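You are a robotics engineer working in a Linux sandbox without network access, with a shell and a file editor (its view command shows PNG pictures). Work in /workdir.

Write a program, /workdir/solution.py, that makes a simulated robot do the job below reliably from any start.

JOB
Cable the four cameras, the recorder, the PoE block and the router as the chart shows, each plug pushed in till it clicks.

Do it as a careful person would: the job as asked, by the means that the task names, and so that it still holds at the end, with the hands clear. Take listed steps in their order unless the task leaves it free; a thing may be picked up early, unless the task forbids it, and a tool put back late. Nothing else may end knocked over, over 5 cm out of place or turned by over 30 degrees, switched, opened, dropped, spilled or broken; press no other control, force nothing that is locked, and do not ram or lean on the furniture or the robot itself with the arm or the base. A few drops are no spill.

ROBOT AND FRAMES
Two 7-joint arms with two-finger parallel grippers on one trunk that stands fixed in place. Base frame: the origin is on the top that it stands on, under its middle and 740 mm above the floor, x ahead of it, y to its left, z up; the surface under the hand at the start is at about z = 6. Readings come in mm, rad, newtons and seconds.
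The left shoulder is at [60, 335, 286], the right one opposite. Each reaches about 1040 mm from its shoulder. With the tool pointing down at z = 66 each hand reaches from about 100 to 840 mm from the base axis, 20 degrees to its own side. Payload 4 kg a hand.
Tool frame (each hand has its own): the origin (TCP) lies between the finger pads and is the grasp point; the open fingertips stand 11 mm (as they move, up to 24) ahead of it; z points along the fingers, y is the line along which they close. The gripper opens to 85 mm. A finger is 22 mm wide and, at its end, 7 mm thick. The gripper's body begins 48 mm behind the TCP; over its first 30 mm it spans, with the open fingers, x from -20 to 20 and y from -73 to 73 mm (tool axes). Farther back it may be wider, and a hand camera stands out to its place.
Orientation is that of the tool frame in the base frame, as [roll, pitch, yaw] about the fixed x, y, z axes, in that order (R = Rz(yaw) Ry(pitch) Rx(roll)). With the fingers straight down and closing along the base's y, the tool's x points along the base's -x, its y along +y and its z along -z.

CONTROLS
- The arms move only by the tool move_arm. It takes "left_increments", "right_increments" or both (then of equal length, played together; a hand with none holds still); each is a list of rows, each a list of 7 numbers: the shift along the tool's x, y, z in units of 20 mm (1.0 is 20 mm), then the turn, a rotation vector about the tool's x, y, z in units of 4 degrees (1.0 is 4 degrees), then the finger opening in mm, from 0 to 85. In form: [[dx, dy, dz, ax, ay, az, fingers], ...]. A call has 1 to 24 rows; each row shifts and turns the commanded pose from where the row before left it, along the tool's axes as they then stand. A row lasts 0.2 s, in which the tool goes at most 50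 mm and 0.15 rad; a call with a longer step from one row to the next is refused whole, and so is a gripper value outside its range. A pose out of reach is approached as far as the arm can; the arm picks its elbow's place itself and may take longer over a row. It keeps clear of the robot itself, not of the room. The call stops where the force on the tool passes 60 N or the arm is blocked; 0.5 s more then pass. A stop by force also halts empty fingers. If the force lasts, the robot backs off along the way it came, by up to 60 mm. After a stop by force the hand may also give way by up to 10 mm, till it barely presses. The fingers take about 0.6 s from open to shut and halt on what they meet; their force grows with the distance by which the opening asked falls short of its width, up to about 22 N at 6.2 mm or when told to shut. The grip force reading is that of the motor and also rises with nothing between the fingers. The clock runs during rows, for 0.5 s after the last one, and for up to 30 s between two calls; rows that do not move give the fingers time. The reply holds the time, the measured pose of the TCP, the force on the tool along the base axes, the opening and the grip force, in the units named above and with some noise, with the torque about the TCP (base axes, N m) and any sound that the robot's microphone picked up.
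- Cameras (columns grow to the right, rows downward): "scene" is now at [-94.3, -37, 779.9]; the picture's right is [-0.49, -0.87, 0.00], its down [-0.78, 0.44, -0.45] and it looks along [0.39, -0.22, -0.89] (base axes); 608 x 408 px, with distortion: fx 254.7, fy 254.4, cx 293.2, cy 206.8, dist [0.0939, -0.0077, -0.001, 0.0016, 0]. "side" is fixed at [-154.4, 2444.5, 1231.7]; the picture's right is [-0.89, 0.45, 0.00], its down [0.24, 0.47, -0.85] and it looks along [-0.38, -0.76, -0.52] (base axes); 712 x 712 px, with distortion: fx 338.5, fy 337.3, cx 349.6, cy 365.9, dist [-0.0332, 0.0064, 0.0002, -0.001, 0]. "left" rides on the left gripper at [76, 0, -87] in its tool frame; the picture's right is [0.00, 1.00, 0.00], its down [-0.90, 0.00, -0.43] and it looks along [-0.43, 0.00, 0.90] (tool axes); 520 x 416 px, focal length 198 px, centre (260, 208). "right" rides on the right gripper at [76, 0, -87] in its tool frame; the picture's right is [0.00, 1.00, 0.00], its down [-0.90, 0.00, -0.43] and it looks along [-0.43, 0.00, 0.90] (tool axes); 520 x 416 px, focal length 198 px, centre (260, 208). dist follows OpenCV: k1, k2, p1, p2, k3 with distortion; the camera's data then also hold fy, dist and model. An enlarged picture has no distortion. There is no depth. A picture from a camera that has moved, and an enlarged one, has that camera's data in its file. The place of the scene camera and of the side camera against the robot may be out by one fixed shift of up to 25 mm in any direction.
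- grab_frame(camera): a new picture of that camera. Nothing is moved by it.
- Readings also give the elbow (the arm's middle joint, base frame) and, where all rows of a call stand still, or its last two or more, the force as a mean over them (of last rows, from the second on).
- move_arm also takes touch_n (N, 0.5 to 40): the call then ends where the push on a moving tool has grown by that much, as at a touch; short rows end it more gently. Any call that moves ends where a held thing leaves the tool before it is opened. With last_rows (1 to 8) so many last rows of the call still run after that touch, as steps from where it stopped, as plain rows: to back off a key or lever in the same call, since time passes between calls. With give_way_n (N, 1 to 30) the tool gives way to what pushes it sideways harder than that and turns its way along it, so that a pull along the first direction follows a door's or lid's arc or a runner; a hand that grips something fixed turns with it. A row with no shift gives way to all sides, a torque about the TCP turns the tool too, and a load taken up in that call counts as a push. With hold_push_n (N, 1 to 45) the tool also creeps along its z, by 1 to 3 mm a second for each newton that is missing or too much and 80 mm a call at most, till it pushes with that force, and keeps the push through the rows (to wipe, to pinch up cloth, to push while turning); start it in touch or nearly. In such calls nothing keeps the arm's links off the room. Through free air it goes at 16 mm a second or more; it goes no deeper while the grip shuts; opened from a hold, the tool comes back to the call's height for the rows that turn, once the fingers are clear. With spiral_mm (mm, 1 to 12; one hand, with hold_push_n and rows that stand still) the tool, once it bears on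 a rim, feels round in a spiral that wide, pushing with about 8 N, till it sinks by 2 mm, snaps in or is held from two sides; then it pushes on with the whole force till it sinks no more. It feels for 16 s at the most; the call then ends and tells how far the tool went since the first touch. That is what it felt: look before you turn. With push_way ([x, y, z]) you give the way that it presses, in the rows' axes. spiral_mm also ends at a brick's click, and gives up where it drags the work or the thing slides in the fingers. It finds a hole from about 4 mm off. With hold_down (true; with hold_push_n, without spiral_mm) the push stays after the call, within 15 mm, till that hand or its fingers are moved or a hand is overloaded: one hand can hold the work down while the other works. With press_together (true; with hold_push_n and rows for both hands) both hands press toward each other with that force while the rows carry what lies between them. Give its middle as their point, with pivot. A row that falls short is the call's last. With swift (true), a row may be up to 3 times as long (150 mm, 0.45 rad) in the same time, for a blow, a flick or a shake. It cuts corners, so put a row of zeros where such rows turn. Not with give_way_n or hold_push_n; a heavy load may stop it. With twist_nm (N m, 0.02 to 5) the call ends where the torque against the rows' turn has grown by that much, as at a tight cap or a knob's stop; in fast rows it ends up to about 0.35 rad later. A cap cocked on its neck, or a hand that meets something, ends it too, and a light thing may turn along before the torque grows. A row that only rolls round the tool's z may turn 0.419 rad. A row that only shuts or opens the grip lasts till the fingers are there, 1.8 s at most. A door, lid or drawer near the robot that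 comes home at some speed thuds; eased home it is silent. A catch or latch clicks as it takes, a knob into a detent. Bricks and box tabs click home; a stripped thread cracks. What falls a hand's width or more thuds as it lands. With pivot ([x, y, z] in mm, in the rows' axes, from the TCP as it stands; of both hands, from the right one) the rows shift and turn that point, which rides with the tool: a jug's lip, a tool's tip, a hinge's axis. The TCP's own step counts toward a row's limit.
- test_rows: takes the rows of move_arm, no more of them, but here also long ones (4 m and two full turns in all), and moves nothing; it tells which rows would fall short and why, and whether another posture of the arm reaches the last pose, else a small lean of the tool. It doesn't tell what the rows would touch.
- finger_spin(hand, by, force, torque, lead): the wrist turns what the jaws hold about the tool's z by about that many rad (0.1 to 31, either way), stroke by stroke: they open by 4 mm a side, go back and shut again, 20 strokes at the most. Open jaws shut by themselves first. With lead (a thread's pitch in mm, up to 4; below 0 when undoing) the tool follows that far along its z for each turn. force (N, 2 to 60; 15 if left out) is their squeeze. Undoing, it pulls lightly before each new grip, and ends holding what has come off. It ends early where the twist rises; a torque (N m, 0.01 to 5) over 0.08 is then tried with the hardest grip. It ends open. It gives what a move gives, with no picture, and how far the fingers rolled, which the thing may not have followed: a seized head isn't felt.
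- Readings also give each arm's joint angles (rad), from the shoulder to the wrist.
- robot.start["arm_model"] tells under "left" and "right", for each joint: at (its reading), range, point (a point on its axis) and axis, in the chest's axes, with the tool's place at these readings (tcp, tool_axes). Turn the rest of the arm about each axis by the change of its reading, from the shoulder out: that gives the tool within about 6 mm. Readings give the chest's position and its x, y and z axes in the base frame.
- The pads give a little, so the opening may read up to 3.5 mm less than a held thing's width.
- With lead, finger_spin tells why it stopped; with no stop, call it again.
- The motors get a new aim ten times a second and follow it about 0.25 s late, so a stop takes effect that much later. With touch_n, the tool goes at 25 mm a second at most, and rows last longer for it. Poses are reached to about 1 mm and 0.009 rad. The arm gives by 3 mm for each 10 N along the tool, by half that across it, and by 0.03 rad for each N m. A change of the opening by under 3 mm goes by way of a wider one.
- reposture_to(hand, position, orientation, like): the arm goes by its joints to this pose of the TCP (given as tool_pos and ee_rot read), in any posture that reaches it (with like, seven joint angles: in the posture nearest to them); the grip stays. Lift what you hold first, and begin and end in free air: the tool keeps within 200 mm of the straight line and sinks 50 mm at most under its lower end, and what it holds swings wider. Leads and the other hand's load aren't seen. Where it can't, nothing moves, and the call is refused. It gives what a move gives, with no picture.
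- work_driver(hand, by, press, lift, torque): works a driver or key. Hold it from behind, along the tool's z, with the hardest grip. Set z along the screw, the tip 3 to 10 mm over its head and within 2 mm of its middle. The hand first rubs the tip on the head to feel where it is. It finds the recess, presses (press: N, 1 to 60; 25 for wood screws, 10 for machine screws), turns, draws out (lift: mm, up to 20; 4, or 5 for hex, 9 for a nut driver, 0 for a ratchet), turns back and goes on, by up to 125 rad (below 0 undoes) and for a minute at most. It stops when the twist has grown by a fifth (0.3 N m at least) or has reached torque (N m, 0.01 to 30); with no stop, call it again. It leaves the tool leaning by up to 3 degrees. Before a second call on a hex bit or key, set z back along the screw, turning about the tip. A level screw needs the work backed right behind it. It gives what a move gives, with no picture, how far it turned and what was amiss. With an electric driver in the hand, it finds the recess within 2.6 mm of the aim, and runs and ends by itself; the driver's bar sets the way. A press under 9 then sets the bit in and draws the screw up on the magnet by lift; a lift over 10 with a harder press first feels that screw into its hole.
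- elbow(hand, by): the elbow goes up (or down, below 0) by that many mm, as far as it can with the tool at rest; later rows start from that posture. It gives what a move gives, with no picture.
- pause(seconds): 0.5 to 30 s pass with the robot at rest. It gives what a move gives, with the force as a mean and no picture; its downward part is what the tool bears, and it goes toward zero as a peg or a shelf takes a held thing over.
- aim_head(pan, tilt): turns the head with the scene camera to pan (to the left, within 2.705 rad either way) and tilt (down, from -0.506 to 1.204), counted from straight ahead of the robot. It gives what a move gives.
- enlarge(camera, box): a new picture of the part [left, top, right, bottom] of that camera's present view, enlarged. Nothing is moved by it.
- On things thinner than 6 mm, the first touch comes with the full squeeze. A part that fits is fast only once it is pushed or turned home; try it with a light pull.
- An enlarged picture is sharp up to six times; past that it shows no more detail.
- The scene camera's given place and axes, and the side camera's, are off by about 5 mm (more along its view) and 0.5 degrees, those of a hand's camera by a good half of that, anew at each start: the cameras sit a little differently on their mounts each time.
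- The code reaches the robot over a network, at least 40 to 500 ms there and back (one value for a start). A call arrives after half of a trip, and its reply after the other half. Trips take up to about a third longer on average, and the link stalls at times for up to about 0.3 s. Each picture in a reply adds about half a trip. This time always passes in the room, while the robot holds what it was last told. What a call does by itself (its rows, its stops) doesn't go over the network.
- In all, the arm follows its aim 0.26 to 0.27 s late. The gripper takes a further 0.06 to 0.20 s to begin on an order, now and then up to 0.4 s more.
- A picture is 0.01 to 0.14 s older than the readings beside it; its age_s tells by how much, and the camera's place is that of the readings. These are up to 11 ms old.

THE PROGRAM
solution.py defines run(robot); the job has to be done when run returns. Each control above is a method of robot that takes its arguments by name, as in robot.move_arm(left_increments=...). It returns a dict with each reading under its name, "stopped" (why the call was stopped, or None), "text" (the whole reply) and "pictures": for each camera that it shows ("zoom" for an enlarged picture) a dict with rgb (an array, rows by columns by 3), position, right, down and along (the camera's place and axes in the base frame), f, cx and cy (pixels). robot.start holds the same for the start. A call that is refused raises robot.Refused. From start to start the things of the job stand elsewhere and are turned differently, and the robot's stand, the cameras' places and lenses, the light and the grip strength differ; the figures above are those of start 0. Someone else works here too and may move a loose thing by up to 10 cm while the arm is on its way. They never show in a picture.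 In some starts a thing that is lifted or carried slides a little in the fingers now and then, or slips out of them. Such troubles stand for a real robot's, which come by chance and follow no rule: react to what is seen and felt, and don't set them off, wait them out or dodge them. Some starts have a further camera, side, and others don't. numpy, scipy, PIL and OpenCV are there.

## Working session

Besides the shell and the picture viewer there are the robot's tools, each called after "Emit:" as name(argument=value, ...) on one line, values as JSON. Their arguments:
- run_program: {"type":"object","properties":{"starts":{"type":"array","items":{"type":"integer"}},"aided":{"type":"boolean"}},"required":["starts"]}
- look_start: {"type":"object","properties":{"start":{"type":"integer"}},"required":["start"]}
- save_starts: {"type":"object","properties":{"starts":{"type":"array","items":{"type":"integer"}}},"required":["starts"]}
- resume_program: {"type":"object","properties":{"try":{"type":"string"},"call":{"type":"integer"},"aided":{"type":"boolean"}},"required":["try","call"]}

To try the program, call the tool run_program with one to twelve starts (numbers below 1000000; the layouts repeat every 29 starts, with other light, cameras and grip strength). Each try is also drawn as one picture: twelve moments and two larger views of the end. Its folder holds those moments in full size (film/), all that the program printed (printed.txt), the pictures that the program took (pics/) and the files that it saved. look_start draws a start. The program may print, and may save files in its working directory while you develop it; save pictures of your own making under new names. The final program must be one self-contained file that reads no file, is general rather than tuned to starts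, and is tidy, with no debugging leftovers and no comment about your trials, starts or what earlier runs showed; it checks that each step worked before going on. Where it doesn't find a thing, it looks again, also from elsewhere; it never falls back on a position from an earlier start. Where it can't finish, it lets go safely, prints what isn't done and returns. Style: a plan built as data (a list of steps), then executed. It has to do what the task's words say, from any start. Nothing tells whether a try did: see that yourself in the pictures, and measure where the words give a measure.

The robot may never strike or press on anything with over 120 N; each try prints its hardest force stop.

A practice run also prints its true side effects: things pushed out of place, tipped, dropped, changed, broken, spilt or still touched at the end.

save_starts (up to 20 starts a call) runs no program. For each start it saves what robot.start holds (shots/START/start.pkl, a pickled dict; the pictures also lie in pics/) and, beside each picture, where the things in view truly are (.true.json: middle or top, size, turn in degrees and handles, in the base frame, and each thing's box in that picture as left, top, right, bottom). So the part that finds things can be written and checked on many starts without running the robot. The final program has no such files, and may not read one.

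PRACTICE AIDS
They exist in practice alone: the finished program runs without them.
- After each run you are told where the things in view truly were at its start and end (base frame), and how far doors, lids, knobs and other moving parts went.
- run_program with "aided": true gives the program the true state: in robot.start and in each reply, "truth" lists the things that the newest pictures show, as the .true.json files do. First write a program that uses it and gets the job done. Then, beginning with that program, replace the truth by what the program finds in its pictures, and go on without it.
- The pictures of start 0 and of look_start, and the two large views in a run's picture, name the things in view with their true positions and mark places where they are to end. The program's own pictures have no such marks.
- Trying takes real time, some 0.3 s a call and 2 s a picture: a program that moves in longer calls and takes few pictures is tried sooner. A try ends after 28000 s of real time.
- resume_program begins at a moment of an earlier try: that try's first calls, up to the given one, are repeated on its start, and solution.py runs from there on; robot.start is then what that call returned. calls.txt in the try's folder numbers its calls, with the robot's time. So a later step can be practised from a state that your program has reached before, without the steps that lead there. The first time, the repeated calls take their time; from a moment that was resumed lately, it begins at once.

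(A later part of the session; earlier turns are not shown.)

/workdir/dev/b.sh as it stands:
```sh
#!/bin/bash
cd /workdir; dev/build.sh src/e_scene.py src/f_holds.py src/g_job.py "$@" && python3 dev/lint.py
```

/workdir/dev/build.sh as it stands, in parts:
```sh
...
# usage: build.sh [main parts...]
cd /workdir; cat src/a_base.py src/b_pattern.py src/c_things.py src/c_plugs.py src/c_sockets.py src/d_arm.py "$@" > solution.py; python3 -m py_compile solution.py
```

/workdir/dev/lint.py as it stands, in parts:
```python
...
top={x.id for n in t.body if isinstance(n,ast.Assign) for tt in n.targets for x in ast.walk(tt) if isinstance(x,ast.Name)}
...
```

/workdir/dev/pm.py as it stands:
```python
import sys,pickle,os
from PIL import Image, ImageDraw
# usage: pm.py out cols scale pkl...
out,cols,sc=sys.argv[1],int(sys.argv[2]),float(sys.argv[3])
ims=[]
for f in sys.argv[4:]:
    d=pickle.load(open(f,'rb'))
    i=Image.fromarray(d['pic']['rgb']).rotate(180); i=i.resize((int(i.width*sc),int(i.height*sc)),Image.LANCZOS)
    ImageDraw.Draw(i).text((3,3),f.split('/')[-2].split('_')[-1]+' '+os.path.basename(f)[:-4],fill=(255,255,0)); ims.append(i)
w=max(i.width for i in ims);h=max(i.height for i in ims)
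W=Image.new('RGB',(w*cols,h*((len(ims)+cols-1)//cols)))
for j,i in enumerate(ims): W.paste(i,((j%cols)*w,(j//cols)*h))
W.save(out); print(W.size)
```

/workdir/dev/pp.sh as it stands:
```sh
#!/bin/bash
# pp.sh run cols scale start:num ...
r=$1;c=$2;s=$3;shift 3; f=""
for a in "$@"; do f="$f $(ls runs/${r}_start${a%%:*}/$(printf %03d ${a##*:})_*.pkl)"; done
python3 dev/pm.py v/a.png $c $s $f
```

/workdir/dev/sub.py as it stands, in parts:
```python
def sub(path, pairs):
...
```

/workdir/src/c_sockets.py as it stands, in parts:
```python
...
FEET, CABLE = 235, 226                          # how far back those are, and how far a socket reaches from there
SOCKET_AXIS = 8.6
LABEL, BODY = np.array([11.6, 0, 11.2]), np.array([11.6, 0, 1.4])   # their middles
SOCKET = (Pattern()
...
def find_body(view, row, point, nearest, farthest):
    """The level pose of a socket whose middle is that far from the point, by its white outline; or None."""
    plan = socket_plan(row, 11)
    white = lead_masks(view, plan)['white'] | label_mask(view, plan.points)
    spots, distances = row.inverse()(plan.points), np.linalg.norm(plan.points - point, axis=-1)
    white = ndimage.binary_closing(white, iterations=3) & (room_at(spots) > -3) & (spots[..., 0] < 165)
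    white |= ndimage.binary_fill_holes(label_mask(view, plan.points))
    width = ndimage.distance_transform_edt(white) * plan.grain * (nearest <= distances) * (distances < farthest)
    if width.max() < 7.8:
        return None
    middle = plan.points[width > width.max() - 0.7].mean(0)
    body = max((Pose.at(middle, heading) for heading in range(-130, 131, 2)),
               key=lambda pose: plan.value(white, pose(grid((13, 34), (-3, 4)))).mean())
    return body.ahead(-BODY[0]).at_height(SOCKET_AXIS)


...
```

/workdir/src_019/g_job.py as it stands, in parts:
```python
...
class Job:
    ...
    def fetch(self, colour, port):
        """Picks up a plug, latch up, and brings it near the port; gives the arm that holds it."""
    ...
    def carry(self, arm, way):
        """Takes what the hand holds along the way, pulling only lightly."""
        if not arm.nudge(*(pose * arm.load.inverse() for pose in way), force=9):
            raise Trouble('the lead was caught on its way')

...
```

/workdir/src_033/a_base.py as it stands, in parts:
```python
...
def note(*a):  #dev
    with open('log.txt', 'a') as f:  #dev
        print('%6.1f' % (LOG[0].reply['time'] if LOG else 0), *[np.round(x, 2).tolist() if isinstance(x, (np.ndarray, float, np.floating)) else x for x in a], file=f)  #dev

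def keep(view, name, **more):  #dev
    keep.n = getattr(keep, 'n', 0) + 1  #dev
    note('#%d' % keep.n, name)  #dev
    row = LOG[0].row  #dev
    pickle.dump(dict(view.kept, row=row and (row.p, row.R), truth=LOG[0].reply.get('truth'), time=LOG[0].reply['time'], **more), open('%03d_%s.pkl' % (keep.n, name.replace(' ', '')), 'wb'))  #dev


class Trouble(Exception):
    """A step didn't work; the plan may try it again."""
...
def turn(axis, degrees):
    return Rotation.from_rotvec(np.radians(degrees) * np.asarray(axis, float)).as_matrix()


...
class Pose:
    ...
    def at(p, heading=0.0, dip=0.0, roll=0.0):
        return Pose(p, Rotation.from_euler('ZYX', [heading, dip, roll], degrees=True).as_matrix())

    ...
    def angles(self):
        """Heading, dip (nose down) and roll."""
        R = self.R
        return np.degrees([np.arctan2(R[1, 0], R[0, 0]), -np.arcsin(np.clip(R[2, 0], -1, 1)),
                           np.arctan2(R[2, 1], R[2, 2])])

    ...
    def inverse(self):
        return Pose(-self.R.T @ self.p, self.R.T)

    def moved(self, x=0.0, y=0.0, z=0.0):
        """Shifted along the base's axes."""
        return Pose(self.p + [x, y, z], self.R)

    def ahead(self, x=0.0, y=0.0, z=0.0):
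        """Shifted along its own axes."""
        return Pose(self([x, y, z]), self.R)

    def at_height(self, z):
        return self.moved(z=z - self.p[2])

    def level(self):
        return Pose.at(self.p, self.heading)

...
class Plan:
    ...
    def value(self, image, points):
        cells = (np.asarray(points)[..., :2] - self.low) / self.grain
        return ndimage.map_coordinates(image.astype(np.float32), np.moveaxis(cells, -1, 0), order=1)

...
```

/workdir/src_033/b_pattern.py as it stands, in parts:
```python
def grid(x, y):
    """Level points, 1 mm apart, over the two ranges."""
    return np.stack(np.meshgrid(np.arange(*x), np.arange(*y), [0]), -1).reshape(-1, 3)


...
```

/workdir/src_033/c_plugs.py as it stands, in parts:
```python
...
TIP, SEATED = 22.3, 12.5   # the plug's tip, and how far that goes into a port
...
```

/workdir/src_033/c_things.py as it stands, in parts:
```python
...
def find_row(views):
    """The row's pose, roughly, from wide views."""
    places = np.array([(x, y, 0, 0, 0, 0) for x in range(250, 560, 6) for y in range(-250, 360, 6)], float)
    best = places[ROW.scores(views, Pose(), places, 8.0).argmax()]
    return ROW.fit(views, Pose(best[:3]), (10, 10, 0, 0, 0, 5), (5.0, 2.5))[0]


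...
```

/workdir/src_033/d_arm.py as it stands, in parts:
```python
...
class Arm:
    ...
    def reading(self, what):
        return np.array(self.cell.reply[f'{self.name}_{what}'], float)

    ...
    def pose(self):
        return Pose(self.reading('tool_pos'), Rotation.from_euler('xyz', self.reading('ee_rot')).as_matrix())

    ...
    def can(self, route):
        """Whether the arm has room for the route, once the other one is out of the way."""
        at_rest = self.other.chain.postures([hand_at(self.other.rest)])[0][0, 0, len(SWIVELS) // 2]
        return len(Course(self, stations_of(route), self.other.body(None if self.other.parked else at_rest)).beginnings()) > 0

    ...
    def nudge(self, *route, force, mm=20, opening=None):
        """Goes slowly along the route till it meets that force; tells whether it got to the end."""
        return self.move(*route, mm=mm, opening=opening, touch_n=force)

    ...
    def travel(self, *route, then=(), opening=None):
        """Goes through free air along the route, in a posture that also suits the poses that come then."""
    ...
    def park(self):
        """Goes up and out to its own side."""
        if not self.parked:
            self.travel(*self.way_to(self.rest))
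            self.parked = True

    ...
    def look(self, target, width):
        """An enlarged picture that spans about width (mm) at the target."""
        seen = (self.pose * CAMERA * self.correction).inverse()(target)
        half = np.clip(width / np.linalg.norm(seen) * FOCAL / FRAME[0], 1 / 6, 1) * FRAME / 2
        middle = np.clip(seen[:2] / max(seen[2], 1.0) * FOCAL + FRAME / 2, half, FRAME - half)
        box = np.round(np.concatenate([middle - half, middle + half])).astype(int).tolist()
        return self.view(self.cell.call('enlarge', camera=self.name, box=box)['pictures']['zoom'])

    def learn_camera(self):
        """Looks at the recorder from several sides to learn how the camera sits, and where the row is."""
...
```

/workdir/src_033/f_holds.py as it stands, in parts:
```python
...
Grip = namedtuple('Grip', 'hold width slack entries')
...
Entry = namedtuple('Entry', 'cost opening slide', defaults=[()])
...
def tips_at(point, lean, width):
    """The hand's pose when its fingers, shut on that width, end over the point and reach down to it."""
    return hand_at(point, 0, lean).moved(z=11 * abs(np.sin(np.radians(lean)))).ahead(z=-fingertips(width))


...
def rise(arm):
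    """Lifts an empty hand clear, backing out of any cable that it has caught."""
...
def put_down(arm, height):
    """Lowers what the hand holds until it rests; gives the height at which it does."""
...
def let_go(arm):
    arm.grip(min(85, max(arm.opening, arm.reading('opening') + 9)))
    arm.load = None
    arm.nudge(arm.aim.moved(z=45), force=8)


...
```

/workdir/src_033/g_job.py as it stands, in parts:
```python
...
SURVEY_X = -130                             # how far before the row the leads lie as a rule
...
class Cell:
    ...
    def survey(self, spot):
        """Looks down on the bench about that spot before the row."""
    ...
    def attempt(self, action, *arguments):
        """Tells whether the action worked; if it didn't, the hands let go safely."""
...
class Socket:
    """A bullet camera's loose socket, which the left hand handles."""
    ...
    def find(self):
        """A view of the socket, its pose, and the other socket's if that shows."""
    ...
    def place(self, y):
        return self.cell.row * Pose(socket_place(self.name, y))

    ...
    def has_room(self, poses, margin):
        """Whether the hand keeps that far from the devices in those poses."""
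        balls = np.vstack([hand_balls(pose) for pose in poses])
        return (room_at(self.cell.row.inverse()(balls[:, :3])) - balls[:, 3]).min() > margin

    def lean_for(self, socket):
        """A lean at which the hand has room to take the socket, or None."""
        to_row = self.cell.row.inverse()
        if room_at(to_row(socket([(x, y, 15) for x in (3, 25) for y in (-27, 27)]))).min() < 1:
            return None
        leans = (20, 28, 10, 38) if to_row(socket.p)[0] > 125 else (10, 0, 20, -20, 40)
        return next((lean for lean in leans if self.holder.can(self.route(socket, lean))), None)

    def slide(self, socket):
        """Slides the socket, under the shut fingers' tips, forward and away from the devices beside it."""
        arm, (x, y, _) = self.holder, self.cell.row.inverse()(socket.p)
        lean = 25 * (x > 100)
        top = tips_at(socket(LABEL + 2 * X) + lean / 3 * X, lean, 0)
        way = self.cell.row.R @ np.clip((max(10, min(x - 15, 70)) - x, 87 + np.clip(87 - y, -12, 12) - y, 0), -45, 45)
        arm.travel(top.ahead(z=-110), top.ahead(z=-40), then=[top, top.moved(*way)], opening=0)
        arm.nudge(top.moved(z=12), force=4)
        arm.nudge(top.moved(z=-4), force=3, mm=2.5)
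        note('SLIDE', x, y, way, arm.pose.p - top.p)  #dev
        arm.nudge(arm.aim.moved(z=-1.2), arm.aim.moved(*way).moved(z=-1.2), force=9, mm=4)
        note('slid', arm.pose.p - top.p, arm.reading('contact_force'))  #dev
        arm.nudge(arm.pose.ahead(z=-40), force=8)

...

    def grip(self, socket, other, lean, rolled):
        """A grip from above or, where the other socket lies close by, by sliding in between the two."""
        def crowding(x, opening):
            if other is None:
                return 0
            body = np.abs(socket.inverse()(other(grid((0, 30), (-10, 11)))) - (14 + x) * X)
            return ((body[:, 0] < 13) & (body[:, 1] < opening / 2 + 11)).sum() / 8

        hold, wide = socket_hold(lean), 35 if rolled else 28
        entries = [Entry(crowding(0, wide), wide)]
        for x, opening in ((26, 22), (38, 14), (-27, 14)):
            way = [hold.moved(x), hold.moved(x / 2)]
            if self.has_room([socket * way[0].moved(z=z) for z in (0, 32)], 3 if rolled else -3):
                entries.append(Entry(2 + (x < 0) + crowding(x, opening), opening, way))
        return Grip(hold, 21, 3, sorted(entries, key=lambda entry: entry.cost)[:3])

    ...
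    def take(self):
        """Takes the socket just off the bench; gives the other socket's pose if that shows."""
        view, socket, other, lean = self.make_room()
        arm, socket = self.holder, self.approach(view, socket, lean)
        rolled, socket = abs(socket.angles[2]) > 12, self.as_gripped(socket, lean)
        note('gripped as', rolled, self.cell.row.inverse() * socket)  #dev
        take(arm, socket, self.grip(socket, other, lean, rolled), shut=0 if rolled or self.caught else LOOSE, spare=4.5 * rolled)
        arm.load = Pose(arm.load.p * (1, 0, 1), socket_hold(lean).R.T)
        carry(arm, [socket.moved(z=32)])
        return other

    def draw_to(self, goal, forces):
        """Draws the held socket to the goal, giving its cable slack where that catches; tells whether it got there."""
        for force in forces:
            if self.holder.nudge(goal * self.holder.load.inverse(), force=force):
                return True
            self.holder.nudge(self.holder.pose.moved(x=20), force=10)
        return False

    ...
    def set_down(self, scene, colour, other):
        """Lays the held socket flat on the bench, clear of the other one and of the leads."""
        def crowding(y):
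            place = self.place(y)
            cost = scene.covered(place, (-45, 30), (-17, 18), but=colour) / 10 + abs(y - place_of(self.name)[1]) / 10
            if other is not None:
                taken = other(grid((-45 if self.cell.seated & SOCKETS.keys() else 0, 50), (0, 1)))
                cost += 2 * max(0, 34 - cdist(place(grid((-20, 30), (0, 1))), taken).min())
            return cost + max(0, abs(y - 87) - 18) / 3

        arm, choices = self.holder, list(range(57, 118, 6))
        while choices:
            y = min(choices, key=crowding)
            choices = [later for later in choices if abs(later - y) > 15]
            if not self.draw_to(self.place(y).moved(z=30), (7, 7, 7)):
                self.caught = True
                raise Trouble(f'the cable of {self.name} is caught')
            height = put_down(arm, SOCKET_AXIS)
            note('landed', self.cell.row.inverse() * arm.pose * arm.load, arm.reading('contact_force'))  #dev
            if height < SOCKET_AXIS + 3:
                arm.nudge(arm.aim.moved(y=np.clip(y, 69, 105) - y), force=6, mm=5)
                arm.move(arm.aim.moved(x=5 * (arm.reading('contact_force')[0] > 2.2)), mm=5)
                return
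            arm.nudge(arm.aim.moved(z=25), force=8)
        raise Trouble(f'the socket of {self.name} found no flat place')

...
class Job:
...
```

View /workdir/v/a.png

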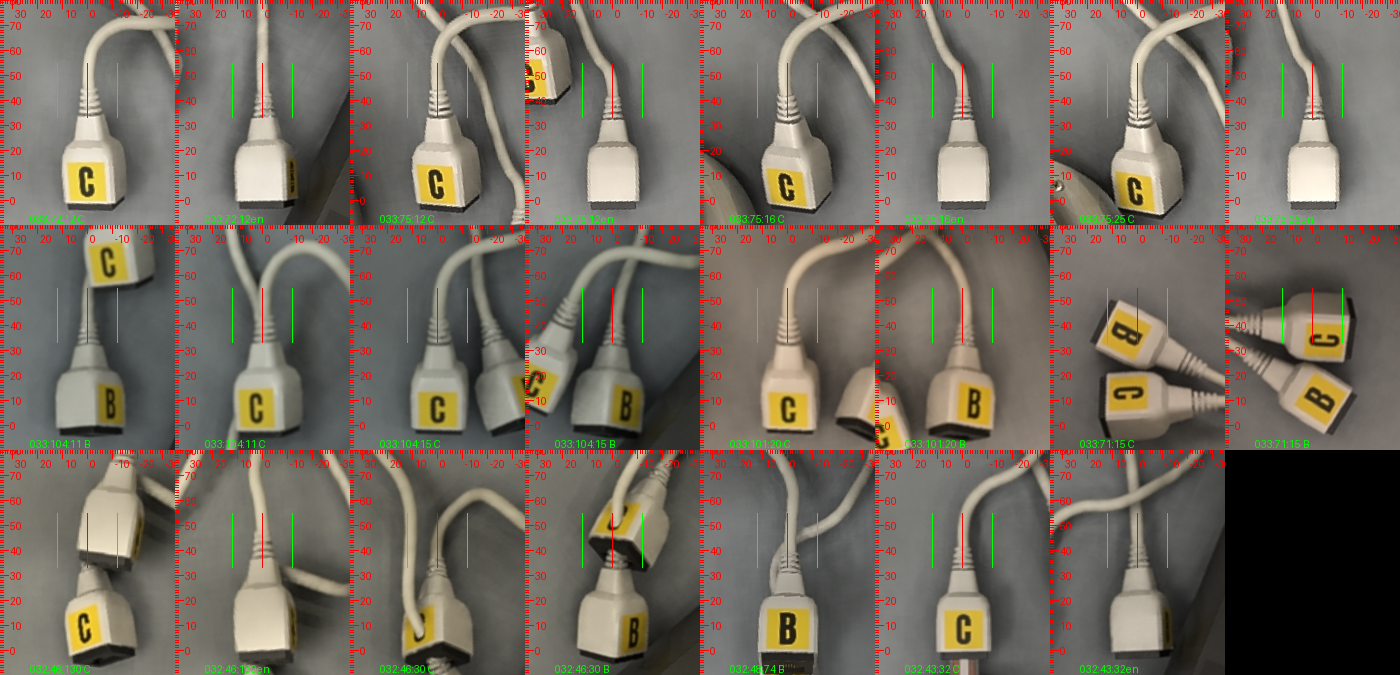

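```bash
cd /workdir && cat > /tmp/e.py <<'EOF'
exec(open('dev/sub.py').read())
sub('src/c_sockets.py',[('''    body = max((Pose.at(middle, heading) for heading in range(-130, 131, 2)),
               key=lambda pose: plan.value(white, pose(grid((13, 34), (-3, 4)))).mean())
''','''    tail, flanks = grid((13, 34), (-3, 4)), grid((16, 34), (-9, 10, 18))
    body = max((Pose.at(middle, heading) for heading in range(-130, 131, 2)),
               key=lambda pose: plan.value(white, pose(tail)).mean() - 0.7 * plan.value(white, pose(flanks)).mean())
'''),
("SOCKET_AXIS = 8.6\n","SOCKET_AXIS, TAIL = 8.6, 42                     # how high its origin lies, and how far behind that its cable leaves it\n")])
s=open('src/g_job.py').read()
a=s.index('    def slide(self'); b=s.index('    def grip(self, socket')
s=s[:a]+'''    def fetch(self, view, socket, other):
        """Takes the socket by its tail to the open bench between the devices."""
        def crowding(y):
            return abs(y - 87) / 10 + (max(0, 36 - np.linalg.norm(self.place(y)(30 * X) - other(BODY))) if other else 0)

        arm, body = self.holder, find_body(view, self.cell.row, socket(BODY), 0, 11) or socket.level()
        start, goal = body.ahead(TAIL), self.place(min(range(63, 112, 6), key=crowding)).ahead(TAIL + 12)
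        for lean in (0, 20, 35):
            hold = tips_at((0, 0, 2 - SOCKET_AXIS), lean, 6)
            route = [pose * hold for pose in (start, start.moved(z=6), goal.moved(z=6), goal)]
            if arm.can([route[0].ahead(z=-120), *route]):
                break
        else:
            raise Trouble(f'the hand has no room at the cable of {self.name}')
        note('FETCH', self.cell.row.inverse() * start, self.cell.row.inverse() * goal, lean)  #dev
        arm.travel(route[0].ahead(z=-120), route[0].ahead(z=-50), then=route, opening=22)
        take(arm, start, Grip(hold, 6, 5, [Entry(0, 22), Entry(0, 14)]), spare=4)
        keep(arm.look(start.p, 130), 'tail')  #dev
        self.draw_to(start.moved(z=6), (7,))
        self.draw_to(goal.moved(z=6), (7,))
        put_down(arm, SOCKET_AXIS)
        keep(arm.look(goal.p, 130), 'fetched')  #dev
        let_go(arm)

    def tip_over(self, socket):
        """Rolls a fallen socket label up, as a finger rolls a die by its top; tells whether there was room for that."""
        arm, side, ground = self.holder, np.sign(socket.angles[2]), socket.level().at_height(0)
        lean = 20 * (self.cell.row.inverse()(socket.p)[0] > 95)
        arc = [turn(X, -angle) @ (BODY[0] + lean / 2, -7.5, 20.5) + 15 * Y for angle in range(0, 61, 10)]
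        top, *way = (ground * tips_at(point * (1, side, 1), lean, 0) for point in arc)
        if not (self.has_room([top, way[-1]], 2) and arm.can([top.ahead(z=-110), *way])):
            return False
        arm.travel(top.ahead(z=-110), top.ahead(z=-40), then=way, opening=0)
        arm.nudge(top.moved(z=10), force=4)
        arm.nudge(top.moved(z=-4), force=3, mm=1.5)
        higher = arm.pose.p[2] - top.p[2]
        note('TIP OVER', self.cell.row.inverse() * socket, lean, arm.pose.p - top.p, arm.reading('contact_force'))  #dev
        keep(arm.look(socket(BODY), 110), 'tip')  #dev
        arm.nudge(*(pose.moved(z=higher - 2) for pose in (top, *way)), force=12, mm=1.5)
        note('tipped', arm.pose.p - way[-1].p, arm.reading('contact_force'))  #dev
        keep(arm.look(socket(BODY), 110), 'tipped')  #dev
        away = arm.aim.moved(*ground.R @ (0, 10 * side, 0))
        arm.nudge(away, force=5, mm=4)
        arm.nudge(arm.aim.ahead(z=-45), force=8)
        return True

    def make_room(self):
        """Finds the socket, righting and fetching it till the hand can take it; gives what find does, and the hand's lean."""
        for moves_left in (4, 3, 2, 1, 0):
            view, socket, other = self.find()
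            lean, fallen = self.lean_for(socket.level()), abs(socket.angles[2]) > 80
            if lean is not None and not (fallen and moves_left):
                return view, socket, other, lean
            if moves_left and not (fallen and self.tip_over(socket)):
                self.fetch(view, socket, other)
        raise Trouble(f'the hand has no room at the socket of {self.name}')

'''+s[b:]
open('src/g_job.py','w').write(s)
sub('src/g_job.py',[("        arm, choices = self.holder, list(range(57, 118, 6))\n","        arm, choices, flat = self.holder, list(range(57, 118, 6)), SOCKET_AXIS + 3\n"),
("            if height < SOCKET_AXIS + 3:\n","            if height < flat:\n"),
("            arm.nudge(arm.aim.moved(z=25), force=8)\n        raise","            flat = max(flat, height + 1 if height < SOCKET_AXIS + 8 else 0)   # it may be tilted in the fingers\n            arm.nudge(arm.aim.moved(z=25), force=8)\n        raise"),
("        carry(arm, [socket.moved(z=32)])\n","        carry(arm, [socket.moved(z=8 if self.caught else 32)])\n")])
EOF
python3 /tmp/e.py; cat > src/z_tip.py <<'EOF'


CAP = 330
YAW, PY = 0, 80
def pull_free(self):
    row = self.cell.row
    self.draw_to(row * Pose.at((95, PY, 17), YAW), (12, 12))
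    keep(self.holder.look(self.holder.pose.p, 200), 'raised')
    self.caught = not self.draw_to(row * Pose.at((22 + abs(YAW) / 2.5, PY, 17), YAW), (10, 14, 17, 20, 24, 28))
    note('PULLED', not self.caught)
    keep(self.holder.look(self.holder.pose.p, 200), 'parted')
Socket.pull_free = pull_free

def run(robot):
    import os; note(os.getcwd(), sorted(robot.start))
    job = Job(robot); cell = job.cell
    arms = cell.left, cell.right
    cell.row = find_row([arm.look(arm.pose([0, 0, 200]), 2000) for arm in arms])
    cell.right.park(); cell.left.learn_camera()
    B, C = cell.sockets['camera B'], cell.sockets['camera C']
    scene = cell.survey((SURVEY_X, 200))
    C.caught = True
    def part():
        other = C.take(); C.pull_free(); C.set_down(scene, 'orange', other); let_go(cell.left); rise(cell.left); note('PARTED')
    def room():
        view, socket, other, lean = B.make_room()
        note('B IS', cell.row.inverse() * socket)
    cell.attempt(part) or cell.attempt(part)
    cell.attempt(room)
    note('END')
EOF
dev/b.sh src/z_tip.py; cat > dev/st.sh <<'EOF'
#!/bin/bash
for d in runs/$1_start*; do echo "== ${d##*start}"; grep "PULLED\|PARTED\|B IS\|TIP OVER\|tipped \[\|fallen\|TROUBLE\|HELD\|FETCH\|HEARD\|landed\|$2zzz" $d/log.txt | sed 's/ -\?0.0 0.0>/>/g' | cut -c1-${3:-130}; done
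EOF
chmod +x dev/st.sh
```

```text
undefined set()
unused defs set()
unknown self/arm attrs set()
unused globals set()
```

Emit:
run_program(starts=[71,72,75,101,104,62], aided=false)

```text
start 71: the program ran to its end; ended at 76 s after 44 calls; force stops 0; side effects: none; picture: runs/034_start71/film.png
truly, at the start (base frame, mm): white patch lead middle [121.0, 55.0, 3.0]; first white patch plug middle [210.0, 114.0, 5.0], turned -82.0 degrees; second white patch plug middle [223.0, 23.0, 5.0], turned -82.0 degrees; red patch lead middle [208.0, -147.0, 3.0]; first red patch plug middle [304.0, -100.0, 5.0], turned -90.0 degrees; second red patch plug middle [304.0, -192.0, 5.0], turned -90.0 degrees; orange patch lead middle [146.0, 220.0, 3.0]; first orange patch plug middle [250.0, 241.0, 5.0], turned -104.0 degrees; second orange patch plug middle [228.0, 152.0, 5.0], turned -104.0 degrees; black patch lead middle [213.0, -331.0, 3.0]; first black patch plug middle [319.0, -344.0, 5.0], turned -123.0 degrees; second black patch plug middle [269.0, -421.0, 5.0], turned -122.0 degrees; purple patch lead middle [209.0, -99.0, 6.0]; first purple patch plug middle [303.0, -51.0, 5.0], turned -89.0 degrees; second purple patch plug middle [305.0, -143.0, 5.0], turned -89.0 degrees; pink patch lead middle [140.0, -200.0, 5.0]
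truly, at the end (base frame, mm): white patch lead middle [121.0, 55.0, 3.0]; first white patch plug middle [210.0, 114.0, 5.0], turned -82.0 degrees; second white patch plug middle [223.0, 23.0, 5.0], turned -82.0 degrees; red patch lead middle [208.0, -147.0, 3.0]; first red patch plug middle [304.0, -100.0, 5.0], turned -90.0 degrees; second red patch plug middle [304.0, -192.0, 5.0], turned -90.0 degrees; orange patch lead middle [146.0, 220.0, 3.0]; first orange patch plug middle [250.0, 241.0, 5.0], turned -104.0 degrees; second orange patch plug middle [228.0, 152.0, 5.0], turned -104.0 degrees; black patch lead middle [213.0, -331.0, 3.0]; first black patch plug middle [319.0, -344.0, 5.0], turned -123.0 degrees; second black patch plug middle [269.0, -421.0, 5.0], turned -122.0 degrees; purple patch lead middle [209.0, -99.0, 6.0]; first purple patch plug middle [303.0, -51.0, 5.0], turned -89.0 degrees; second purple patch plug middle [305.0, -143.0, 5.0], turned -89.0 degrees; pink patch lead middle [140.0, -200.0, 5.0]

start 72: the program ran to its end; ended at 332 s after 153 calls; force stops 0; side effects: none; picture: runs/034_start72/film.png
truly, at the start (base frame, mm): white patch lead middle [201.0, 116.0, 3.0]; first white patch plug middle [307.0, 128.0, 5.0], turned -109.0 degrees; second white patch plug middle [277.0, 41.0, 5.0], turned -109.0 degrees; red patch lead middle [222.0, -237.0, 4.0]; first red patch plug middle [287.0, -150.0, 5.0], turned -61.0 degrees; second red patch plug middle [326.0, -231.0, 5.0], turned -61.0 degrees; orange patch lead middle [263.0, 286.0, 3.0]; first orange patch plug middle [358.0, 335.0, 5.0], turned -88.0 degrees; second orange patch plug middle [361.0, 243.0, 5.0], turned -88.0 degrees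; black patch lead middle [180.0, -392.0, 3.0]; first black patch plug middle [285.0, -408.0, 5.0], turned -124.0 degrees; second black patch plug middle [234.0, -484.0, 5.0], turned -124.0 degrees; purple patch lead middle [245.0, -14.0, 3.0]; first purple patch plug middle [349.0, 24.0, 5.0], turned -99.0 degrees; second purple patch plug middle [334.0, -67.0, 5.0], turned -99.0 degrees; pink patch lead middle [244.0, -315.0, 6.0]
truly, at the end (base frame, mm): white patch lead middle [201.0, 116.0, 3.0]; first white patch plug middle [307.0, 128.0, 5.0], turned -109.0 degrees; second white patch plug middle [277.0, 41.0, 5.0], turned -109.0 degrees; red patch lead middle [222.0, -237.0, 4.0]; first red patch plug middle [287.0, -150.0, 5.0], turned -61.0 degrees; second red patch plug middle [326.0, -231.0, 5.0], turned -61.0 degrees; orange patch lead middle [263.0, 286.0, 3.0]; first orange patch plug middle [358.0, 335.0, 5.0], turned -88.0 degrees; second orange patch plug middle [361.0, 243.0, 5.0], turned -88.0 degrees; black patch lead middle [180.0, -392.0, 3.0]; first black patch plug middle [285.0, -408.0, 5.0], turned -124.0 degrees; second black patch plug middle [234.0, -484.0, 5.0], turned -124.0 degrees; purple patch lead middle [245.0, -14.0, 3.0]; first purple patch plug middle [349.0, 24.0, 5.0], turned -99.0 degrees; second purple patch plug middle [334.0, -67.0, 5.0], turned -99.0 degrees; pink patch lead middle [244.0, -315.0, 6.0]

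start 75: the program ran to its end; ended at 85 s after 52 calls; force stops 0; side effects: none; picture: runs/034_start75/film.png
truly, at the start (base frame, mm): white patch lead middle [149.0, 10.0, 5.0]; first white patch plug middle [255.0, -3.0, 5.0], turned -123.0 degrees; second white patch plug middle [203.0, -82.0, 5.0], turned -124.0 degrees; red patch lead middle [198.0, -241.0, 3.0]; first red patch plug middle [293.0, -194.0, 5.0], turned -89.0 degrees; second red patch plug middle [295.0, -286.0, 5.0], turned -89.0 degrees; orange patch lead middle [160.0, 219.0, 3.0]; first orange patch plug middle [265.0, 231.0, 5.0], turned -109.0 degrees; second orange patch plug middle [235.0, 144.0, 5.0], turned -109.0 degrees; black patch lead middle [104.0, -451.0, 3.0]; first black patch plug middle [198.0, -400.0, 5.0], turned -87.0 degrees; second black patch plug middle [203.0, -492.0, 5.0], turned -87.0 degrees; purple patch lead middle [186.0, -83.0, 3.0]; first purple patch plug middle [289.0, -54.0, 5.0], turned -100.0 degrees; second purple patch plug middle [273.0, -144.0, 5.0], turned -100.0 degrees; pink patch lead middle [166.0, -408.0, 5.0]
truly, at the end (base frame, mm): white patch lead middle [149.0, 10.0, 5.0]; first white patch plug middle [255.0, -3.0, 5.0], turned -123.0 degrees; second white patch plug middle [203.0, -82.0, 5.0], turned -124.0 degrees; red patch lead middle [198.0, -241.0, 3.0]; first red patch plug middle [293.0, -194.0, 5.0], turned -89.0 degrees; second red patch plug middle [295.0, -286.0, 5.0], turned -89.0 degrees; orange patch lead middle [160.0, 219.0, 3.0]; first orange patch plug middle [265.0, 231.0, 5.0], turned -109.0 degrees; second orange patch plug middle [235.0, 144.0, 5.0], turned -109.0 degrees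; black patch lead middle [104.0, -451.0, 3.0]; first black patch plug middle [198.0, -400.0, 5.0], turned -87.0 degrees; second black patch plug middle [203.0, -492.0, 5.0], turned -87.0 degrees; purple patch lead middle [186.0, -83.0, 3.0]; first purple patch plug middle [289.0, -54.0, 5.0], turned -100.0 degrees; second purple patch plug middle [273.0, -144.0, 5.0], turned -100.0 degrees; pink patch lead middle [166.0, -408.0, 5.0]

start 101: the program ran to its end; ended at 105 s after 71 calls; force stops 0; side effects: none; picture: runs/034_start101/film.png
truly, at the start (base frame, mm): white patch lead middle [201.0, 116.0, 3.0]; first white patch plug middle [307.0, 128.0, 5.0], turned -109.0 degrees; second white patch plug middle [277.0, 41.0, 5.0], turned -109.0 degrees; red patch lead middle [222.0, -237.0, 4.0]; first red patch plug middle [287.0, -150.0, 5.0], turned -61.0 degrees; second red patch plug middle [326.0, -231.0, 5.0], turned -61.0 degrees; orange patch lead middle [263.0, 286.0, 3.0]; first orange patch plug middle [358.0, 335.0, 5.0], turned -88.0 degrees; second orange patch plug middle [361.0, 243.0, 5.0], turned -88.0 degrees; black patch lead middle [180.0, -392.0, 3.0]; first black patch plug middle [285.0, -408.0, 5.0], turned -124.0 degrees; second black patch plug middle [234.0, -484.0, 5.0], turned -124.0 degrees; purple patch lead middle [245.0, -14.0, 3.0]; first purple patch plug middle [349.0, 24.0, 5.0], turned -99.0 degrees; second purple patch plug middle [334.0, -67.0, 5.0], turned -99.0 degrees; pink patch lead middle [244.0, -315.0, 6.0]
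truly, at the end (base frame, mm): white patch lead middle [201.0, 116.0, 3.0]; first white patch plug middle [307.0, 128.0, 5.0], turned -109.0 degrees; second white patch plug middle [277.0, 41.0, 5.0], turned -109.0 degrees; red patch lead middle [222.0, -237.0, 4.0]; first red patch plug middle [287.0, -150.0, 5.0], turned -61.0 degrees; second red patch plug middle [326.0, -231.0, 5.0], turned -61.0 degrees; orange patch lead middle [263.0, 286.0, 3.0]; first orange patch plug middle [358.0, 335.0, 5.0], turned -88.0 degrees; second orange patch plug middle [361.0, 243.0, 5.0], turned -88.0 degrees; black patch lead middle [180.0, -392.0, 3.0]; first black patch plug middle [285.0, -408.0, 5.0], turned -124.0 degrees; second black patch plug middle [234.0, -484.0, 5.0], turned -124.0 degrees; purple patch lead middle [245.0, -14.0, 3.0]; first purple patch plug middle [349.0, 24.0, 5.0], turned -99.0 degrees; second purple patch plug middle [334.0, -67.0, 5.0], turned -99.0 degrees; pink patch lead middle [244.0, -315.0, 6.0]

start 104: the program ran to its end; ended at 168 s after 99 calls; force stops 0; side effects: none; picture: runs/034_start104/film.png
truly, at the start (base frame, mm): white patch lead middle [149.0, 10.0, 5.0]; first white patch plug middle [255.0, -3.0, 5.0], turned -123.0 degrees; second white patch plug middle [203.0, -82.0, 5.0], turned -124.0 degrees; red patch lead middle [198.0, -241.0, 3.0]; first red patch plug middle [293.0, -194.0, 5.0], turned -89.0 degrees; second red patch plug middle [295.0, -286.0, 5.0], turned -89.0 degrees; orange patch lead middle [159.0, 219.0, 3.0]; first orange patch plug middle [265.0, 231.0, 5.0], turned -109.0 degrees; second orange patch plug middle [235.0, 144.0, 5.0], turned -109.0 degrees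; first black patch plug middle [198.0, -400.0, 5.0], turned -87.0 degrees; second black patch plug middle [203.0, -492.0, 5.0], turned -87.0 degrees; purple patch lead middle [186.0, -83.0, 3.0]; first purple patch plug middle [289.0, -54.0, 5.0], turned -100.0 degrees; second purple patch plug middle [273.0, -144.0, 5.0], turned -100.0 degrees; pink patch lead middle [166.0, -408.0, 5.0]; first pink patch plug middle [243.0, -333.0, 5.0], turned -71.0 degrees
truly, at the end (base frame, mm): white patch lead middle [149.0, 10.0, 5.0]; first white patch plug middle [255.0, -3.0, 5.0], turned -123.0 degrees; second white patch plug middle [203.0, -82.0, 5.0], turned -124.0 degrees; red patch lead middle [198.0, -241.0, 3.0]; first red patch plug middle [293.0, -194.0, 5.0], turned -89.0 degrees; second red patch plug middle [295.0, -286.0, 5.0], turned -89.0 degrees; orange patch lead middle [159.0, 219.0, 3.0]; first orange patch plug middle [265.0, 231.0, 5.0], turned -109.0 degrees; second orange patch plug middle [235.0, 144.0, 5.0], turned -109.0 degrees; black patch lead middle [104.0, -451.0, 3.0]; first black patch plug middle [198.0, -400.0, 5.0], turned -87.0 degrees; second black patch plug middle [203.0, -492.0, 5.0], turned -87.0 degrees; purple patch lead middle [186.0, -83.0, 3.0]; first purple patch plug middle [289.0, -54.0, 5.0], turned -100.0 degrees; second purple patch plug middle [273.0, -144.0, 5.0], turned -100.0 degrees; pink patch lead middle [166.0, -408.0, 5.0]

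start 62: the program ran to its end; ended at 82 s after 53 calls; force stops 0; side effects: none; picture: runs/034_start62/film.png
truly, at the start (base frame, mm): white patch lead middle [198.0, -84.0, 5.0]; first white patch plug middle [265.0, -7.0, 5.0], turned -67.0 degrees; second white patch plug middle [301.0, -70.0, 5.0], turned -58.0 degrees; red patch lead middle [268.0, -213.0, 3.0]; first red patch plug middle [372.0, -193.0, 5.0], turned -105.0 degrees; second red patch plug middle [349.0, -282.0, 5.0], turned -105.0 degrees; orange patch lead middle [149.0, 90.0, 3.0]; first orange patch plug middle [249.0, 125.0, 5.0], turned -97.0 degrees; second orange patch plug middle [239.0, 34.0, 5.0], turned -96.0 degrees; black patch lead middle [202.0, -536.0, 3.0]; first black patch plug middle [278.0, -461.0, 5.0], turned -71.0 degrees; second black patch plug middle [308.0, -548.0, 5.0], turned -71.0 degrees; purple patch lead middle [267.0, -84.0, 3.0]; first purple patch plug middle [352.0, -18.0, 5.0], turned -78.0 degrees; second purple patch plug middle [369.0, -110.0, 5.0], turned -77.0 degrees; pink patch lead middle [223.0, -410.0, 3.0]
truly, at the end (base frame, mm): white patch lead middle [198.0, -84.0, 5.0]; first white patch plug middle [265.0, -7.0, 5.0], turned -67.0 degrees; second white patch plug middle [301.0, -70.0, 5.0], turned -58.0 degrees; red patch lead middle [268.0, -213.0, 3.0]; first red patch plug middle [372.0, -193.0, 5.0], turned -105.0 degrees; second red patch plug middle [349.0, -282.0, 5.0], turned -105.0 degrees; orange patch lead middle [149.0, 90.0, 3.0]; first orange patch plug middle [249.0, 125.0, 5.0], turned -97.0 degrees; second orange patch plug middle [239.0, 34.0, 5.0], turned -96.0 degrees; black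 patch lead middle [202.0, -536.0, 3.0]; first black patch plug middle [278.0, -461.0, 5.0], turned -71.0 degrees; second black patch plug middle [308.0, -548.0, 5.0], turned -71.0 degrees; purple patch lead middle [267.0, -84.0, 3.0]; first purple patch plug middle [352.0, -18.0, 5.0], turned -78.0 degrees; second purple patch plug middle [369.0, -110.0, 5.0], turned -77.0 degrees; pink patch lead middle [223.0, -410.0, 3.0]
```

```bash
cd /workdir; head -1 runs/034_start71/log.txt | cut -c1-600; dev/st.sh 034 'stopped.*[ 0-9]1[0-9]\.[0-9] |\|' 170 | sed 's/left //; s/ as asked//'
```

```text
   0.0 /workdir/runs/034_start71 ['arm_model', 'chest axes', 'chest position', 'head pan, tilt', 'left_contact_force', 'left_ee_rot', 'left_elbow', 'left_ft_torque', 'left_grasp_force', 'left_joint angles', 'left_opening', 'left_tool_pos', 'pictures', 'right_contact_force', 'right_ee_rot', 'right_elbow', 'right_ft_torque', 'right_grasp_force', 'right_joint angles', 'right_opening', 'right_tool_pos', 'stopped', 'text', 'time']
== 101
  76.1    HEARD thud
  76.1 TROUBLE the hand lost what it held
  95.6 TROUBLE the socket of camera C was not found
 104.8 TROUBLE the socket of camera B was not found
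== 104
  82.0 PULLED False
  92.2 TROUBLE the cable of camera C is caught
 126.2 PULLED True
 132.8 landed <19.6 117.8 9.8 | 0.1 -0.2 0.2> [0.5, -0.6, 0.7]
 143.3 PARTED
 145.1 FETCH <77.5 58.9 9.1 | 22.0> <67.4 87.0 8.6 | 0.0> 0
 167.1 B IS <20.0 82.3 9.0 | -8.6>
== 62
  55.9    HEARD thud
  59.9 PULLED True
  64.9 landed <8.8 68.7 12.4 | -0.1 0.0 -0.2> [3.6, -0.5, -0.3]
  70.9 landed <11.4 86.6 12.0 | -0.3 0.0 -0.1> [2.6, -0.4, -1.2]
  79.9 PARTED
  81.8 TROUBLE the hand has no room at the cable of camera B
== 71
  58.2 PULLED True
  64.0 landed <9.2 68.4 9.5 | 0.0 -0.1 0.3> [0.4, -1.3, -0.2]
  73.7 PARTED
  75.5 TROUBLE the hand has no room at the cable of camera B
== 72
 107.5 PULLED True
 115.0 landed <9.4 68.5 12.6 | -0.2 0.0 -0.2> [-0.7, 0.3, 0.8]
 120.8 landed <11.4 86.1 32.4 | -0.1 0.0 -0.1> [0.6, -0.8, 1.0]
 126.8 landed <16.7 104.7 32.5 | 0.3 0.1 -0.2> [0.7, -0.2, -0.2]
 129.1 TROUBLE the socket of camera C found no flat place
 169.1 PULLED True
 176.2 landed <7.7 68.5 8.4 | -0.1 -0.1 0.2> [0.4, -0.1, 0.0]
 188.2 PARTED
 208.4 fallen <11.6 107.2 9.1 | 6.0> 53 0
 217.8 TIP OVER <11.6 107.2 9.1 | 6.0 -0.0 90.0> 0 [2.08, 4.5, 0.0] [0.8, 0.5, 2.3]
 224.1 tipped [-2.07, 0.62, -1.35] [0.2, 1.0, -0.3]
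 243.3 fallen <12.6 100.6 9.1 | 16.0> 42 0
 252.7 TIP OVER <12.6 100.6 9.1 | 16.0 -0.0 90.0> 0 [2.93, -0.46, 0.2] [-0.8, 0.8, 1.5]
 258.9 tipped [1.46, 0.67, -0.15] [1.1, 1.9, 4.2]
 274.3 fallen <11.4 104.7 9.1 | 8.0> 51 0
 283.8 TIP OVER <11.4 104.7 9.1 | 8.0 -0.0 90.0> 0 [0.68, 0.47, 0.1] [0.7, 0.4, 2.1]
 289.8 tipped [0.17, -0.42, -2.35] [0.1, -0.4, 0.2]
 304.8 fallen <11.7 102.6 9.1 | 10.0> 48 0
 313.9 TIP OVER <11.7 102.6 9.1 | 10.0 -0.0 90.0> 0 [-2.34, -0.36, 0.1] [-0.6, -0.8, 0.3]
 320.2 tipped [-0.0, -0.53, -0.95] [0.1, 0.4, -0.4]
== 75
  67.4 PULLED True
  73.0 landed <8.8 68.4 10.4 | -0.2 0.3 -0.1> [-0.6, -0.1, 0.7]
  83.0 PARTED
  84.8 B IS <22.8 141.8 8.4 | -31.1>
```

```bash
cd /workdir && for s in 101 104 62 71 72 75; do echo $s $(ls runs/034_start$s/*.pkl | xargs -n1 basename | grep -v "cal\|trace\|survey" | sed 's/.pkl//; s/^0*//; s/_sockets/S/' | tr '\n' ' '); awk '/take left/{f=1} /PULLED|TROUBLE/{f=0} f&&/stopped/' runs/034_start$s/log.txt | sed 's/stopped left[^<]*//; s/|[^>]*>//' | tr -s ' ' | tr '\n' ';'; echo; done; dev/pp.sh 034 5 0.6 101:9 101:10 104:10 104:11 104:15 104:16 104:18 62:10 62:11 71:11 75:9 75:11 72:9 72:11 72:15 72:18 72:19 72:23 72:24 72:29
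```

```text
101 7S 8_socket 9_raised 10S 11S 12S 13S 14S 15S
 65.6 <468.6 133.8 42.9 [3.8, 2.0, -1.0]; 69.0 <468.2 134.4 42.6 [3.7, 0.6, -0.7]; 72.5 <467.2 136.4 45.0 [3.9, 0.0, -0.3]; 76.1 <454.1 134.0 47.2 [0.7, -0.4, 0.4];
104 7S 8_socket 9_raised 10_parted 11S 12_socket 13_raised 14_parted 15S 16_tail 17_fetched 18S
 62.2 <417.8 86.4 41.9 [2.8, 1.4, -0.5]; 66.0 <415.4 85.0 42.9 [4.5, 1.0, -1.5]; 69.8 <413.3 86.0 42.8 [3.8, 2.3, -0.4]; 73.8 <411.9 87.7 43.4 [5.6, 1.3, -1.9]; 160.6 <433.7 89.5 26.1 [-0.1, -0.5, 1.0];
62 7S 8_socket 9_raised 10_parted 11S
 45.9 <552.3 87.5 45.8 [1.5, -0.4, -0.2]; 49.2 <553.8 84.2 47.0 [0.0, 0.5, -0.3]; 55.9 <476.8 85.6 44.1 [4.3, 0.7, -0.5];
71 7S 8_socket 9_raised 10_parted 11S
 54.2 <423.4 183.6 47.2 [0.0, 1.0, 3.8];
72 7S 8_socket 9_raised 10_parted 11S 12_socket 13_raised 14_parted 15S 16S 17S 18_tip 19_tipped 20S 21S 22S 23_tip 24_tipped 25S 26S 27S 28_tip 29_tipped 30S 31S 32S 33_tip 34_tipped 35S
 84.1 <474.7 133.6 43.0 [6.0, 1.9, -1.2]; 88.6 <473.2 137.3 44.0 [8.9, 3.3, -1.7]; 93.3 <473.1 135.5 44.0 [6.7, 2.3, -1.0]; 97.9 <472.9 138.3 44.8 [4.5, 2.6, -1.0]; 102.9 <463.6 140.5 44.2 [1.2, 1.3, -0.6];
75 7S 8_socket 9_raised 10_parted 11S
 63.5 <418.0 85.7 42.0 [2.5, 0.3, -0.9];
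(1560, 996)
```

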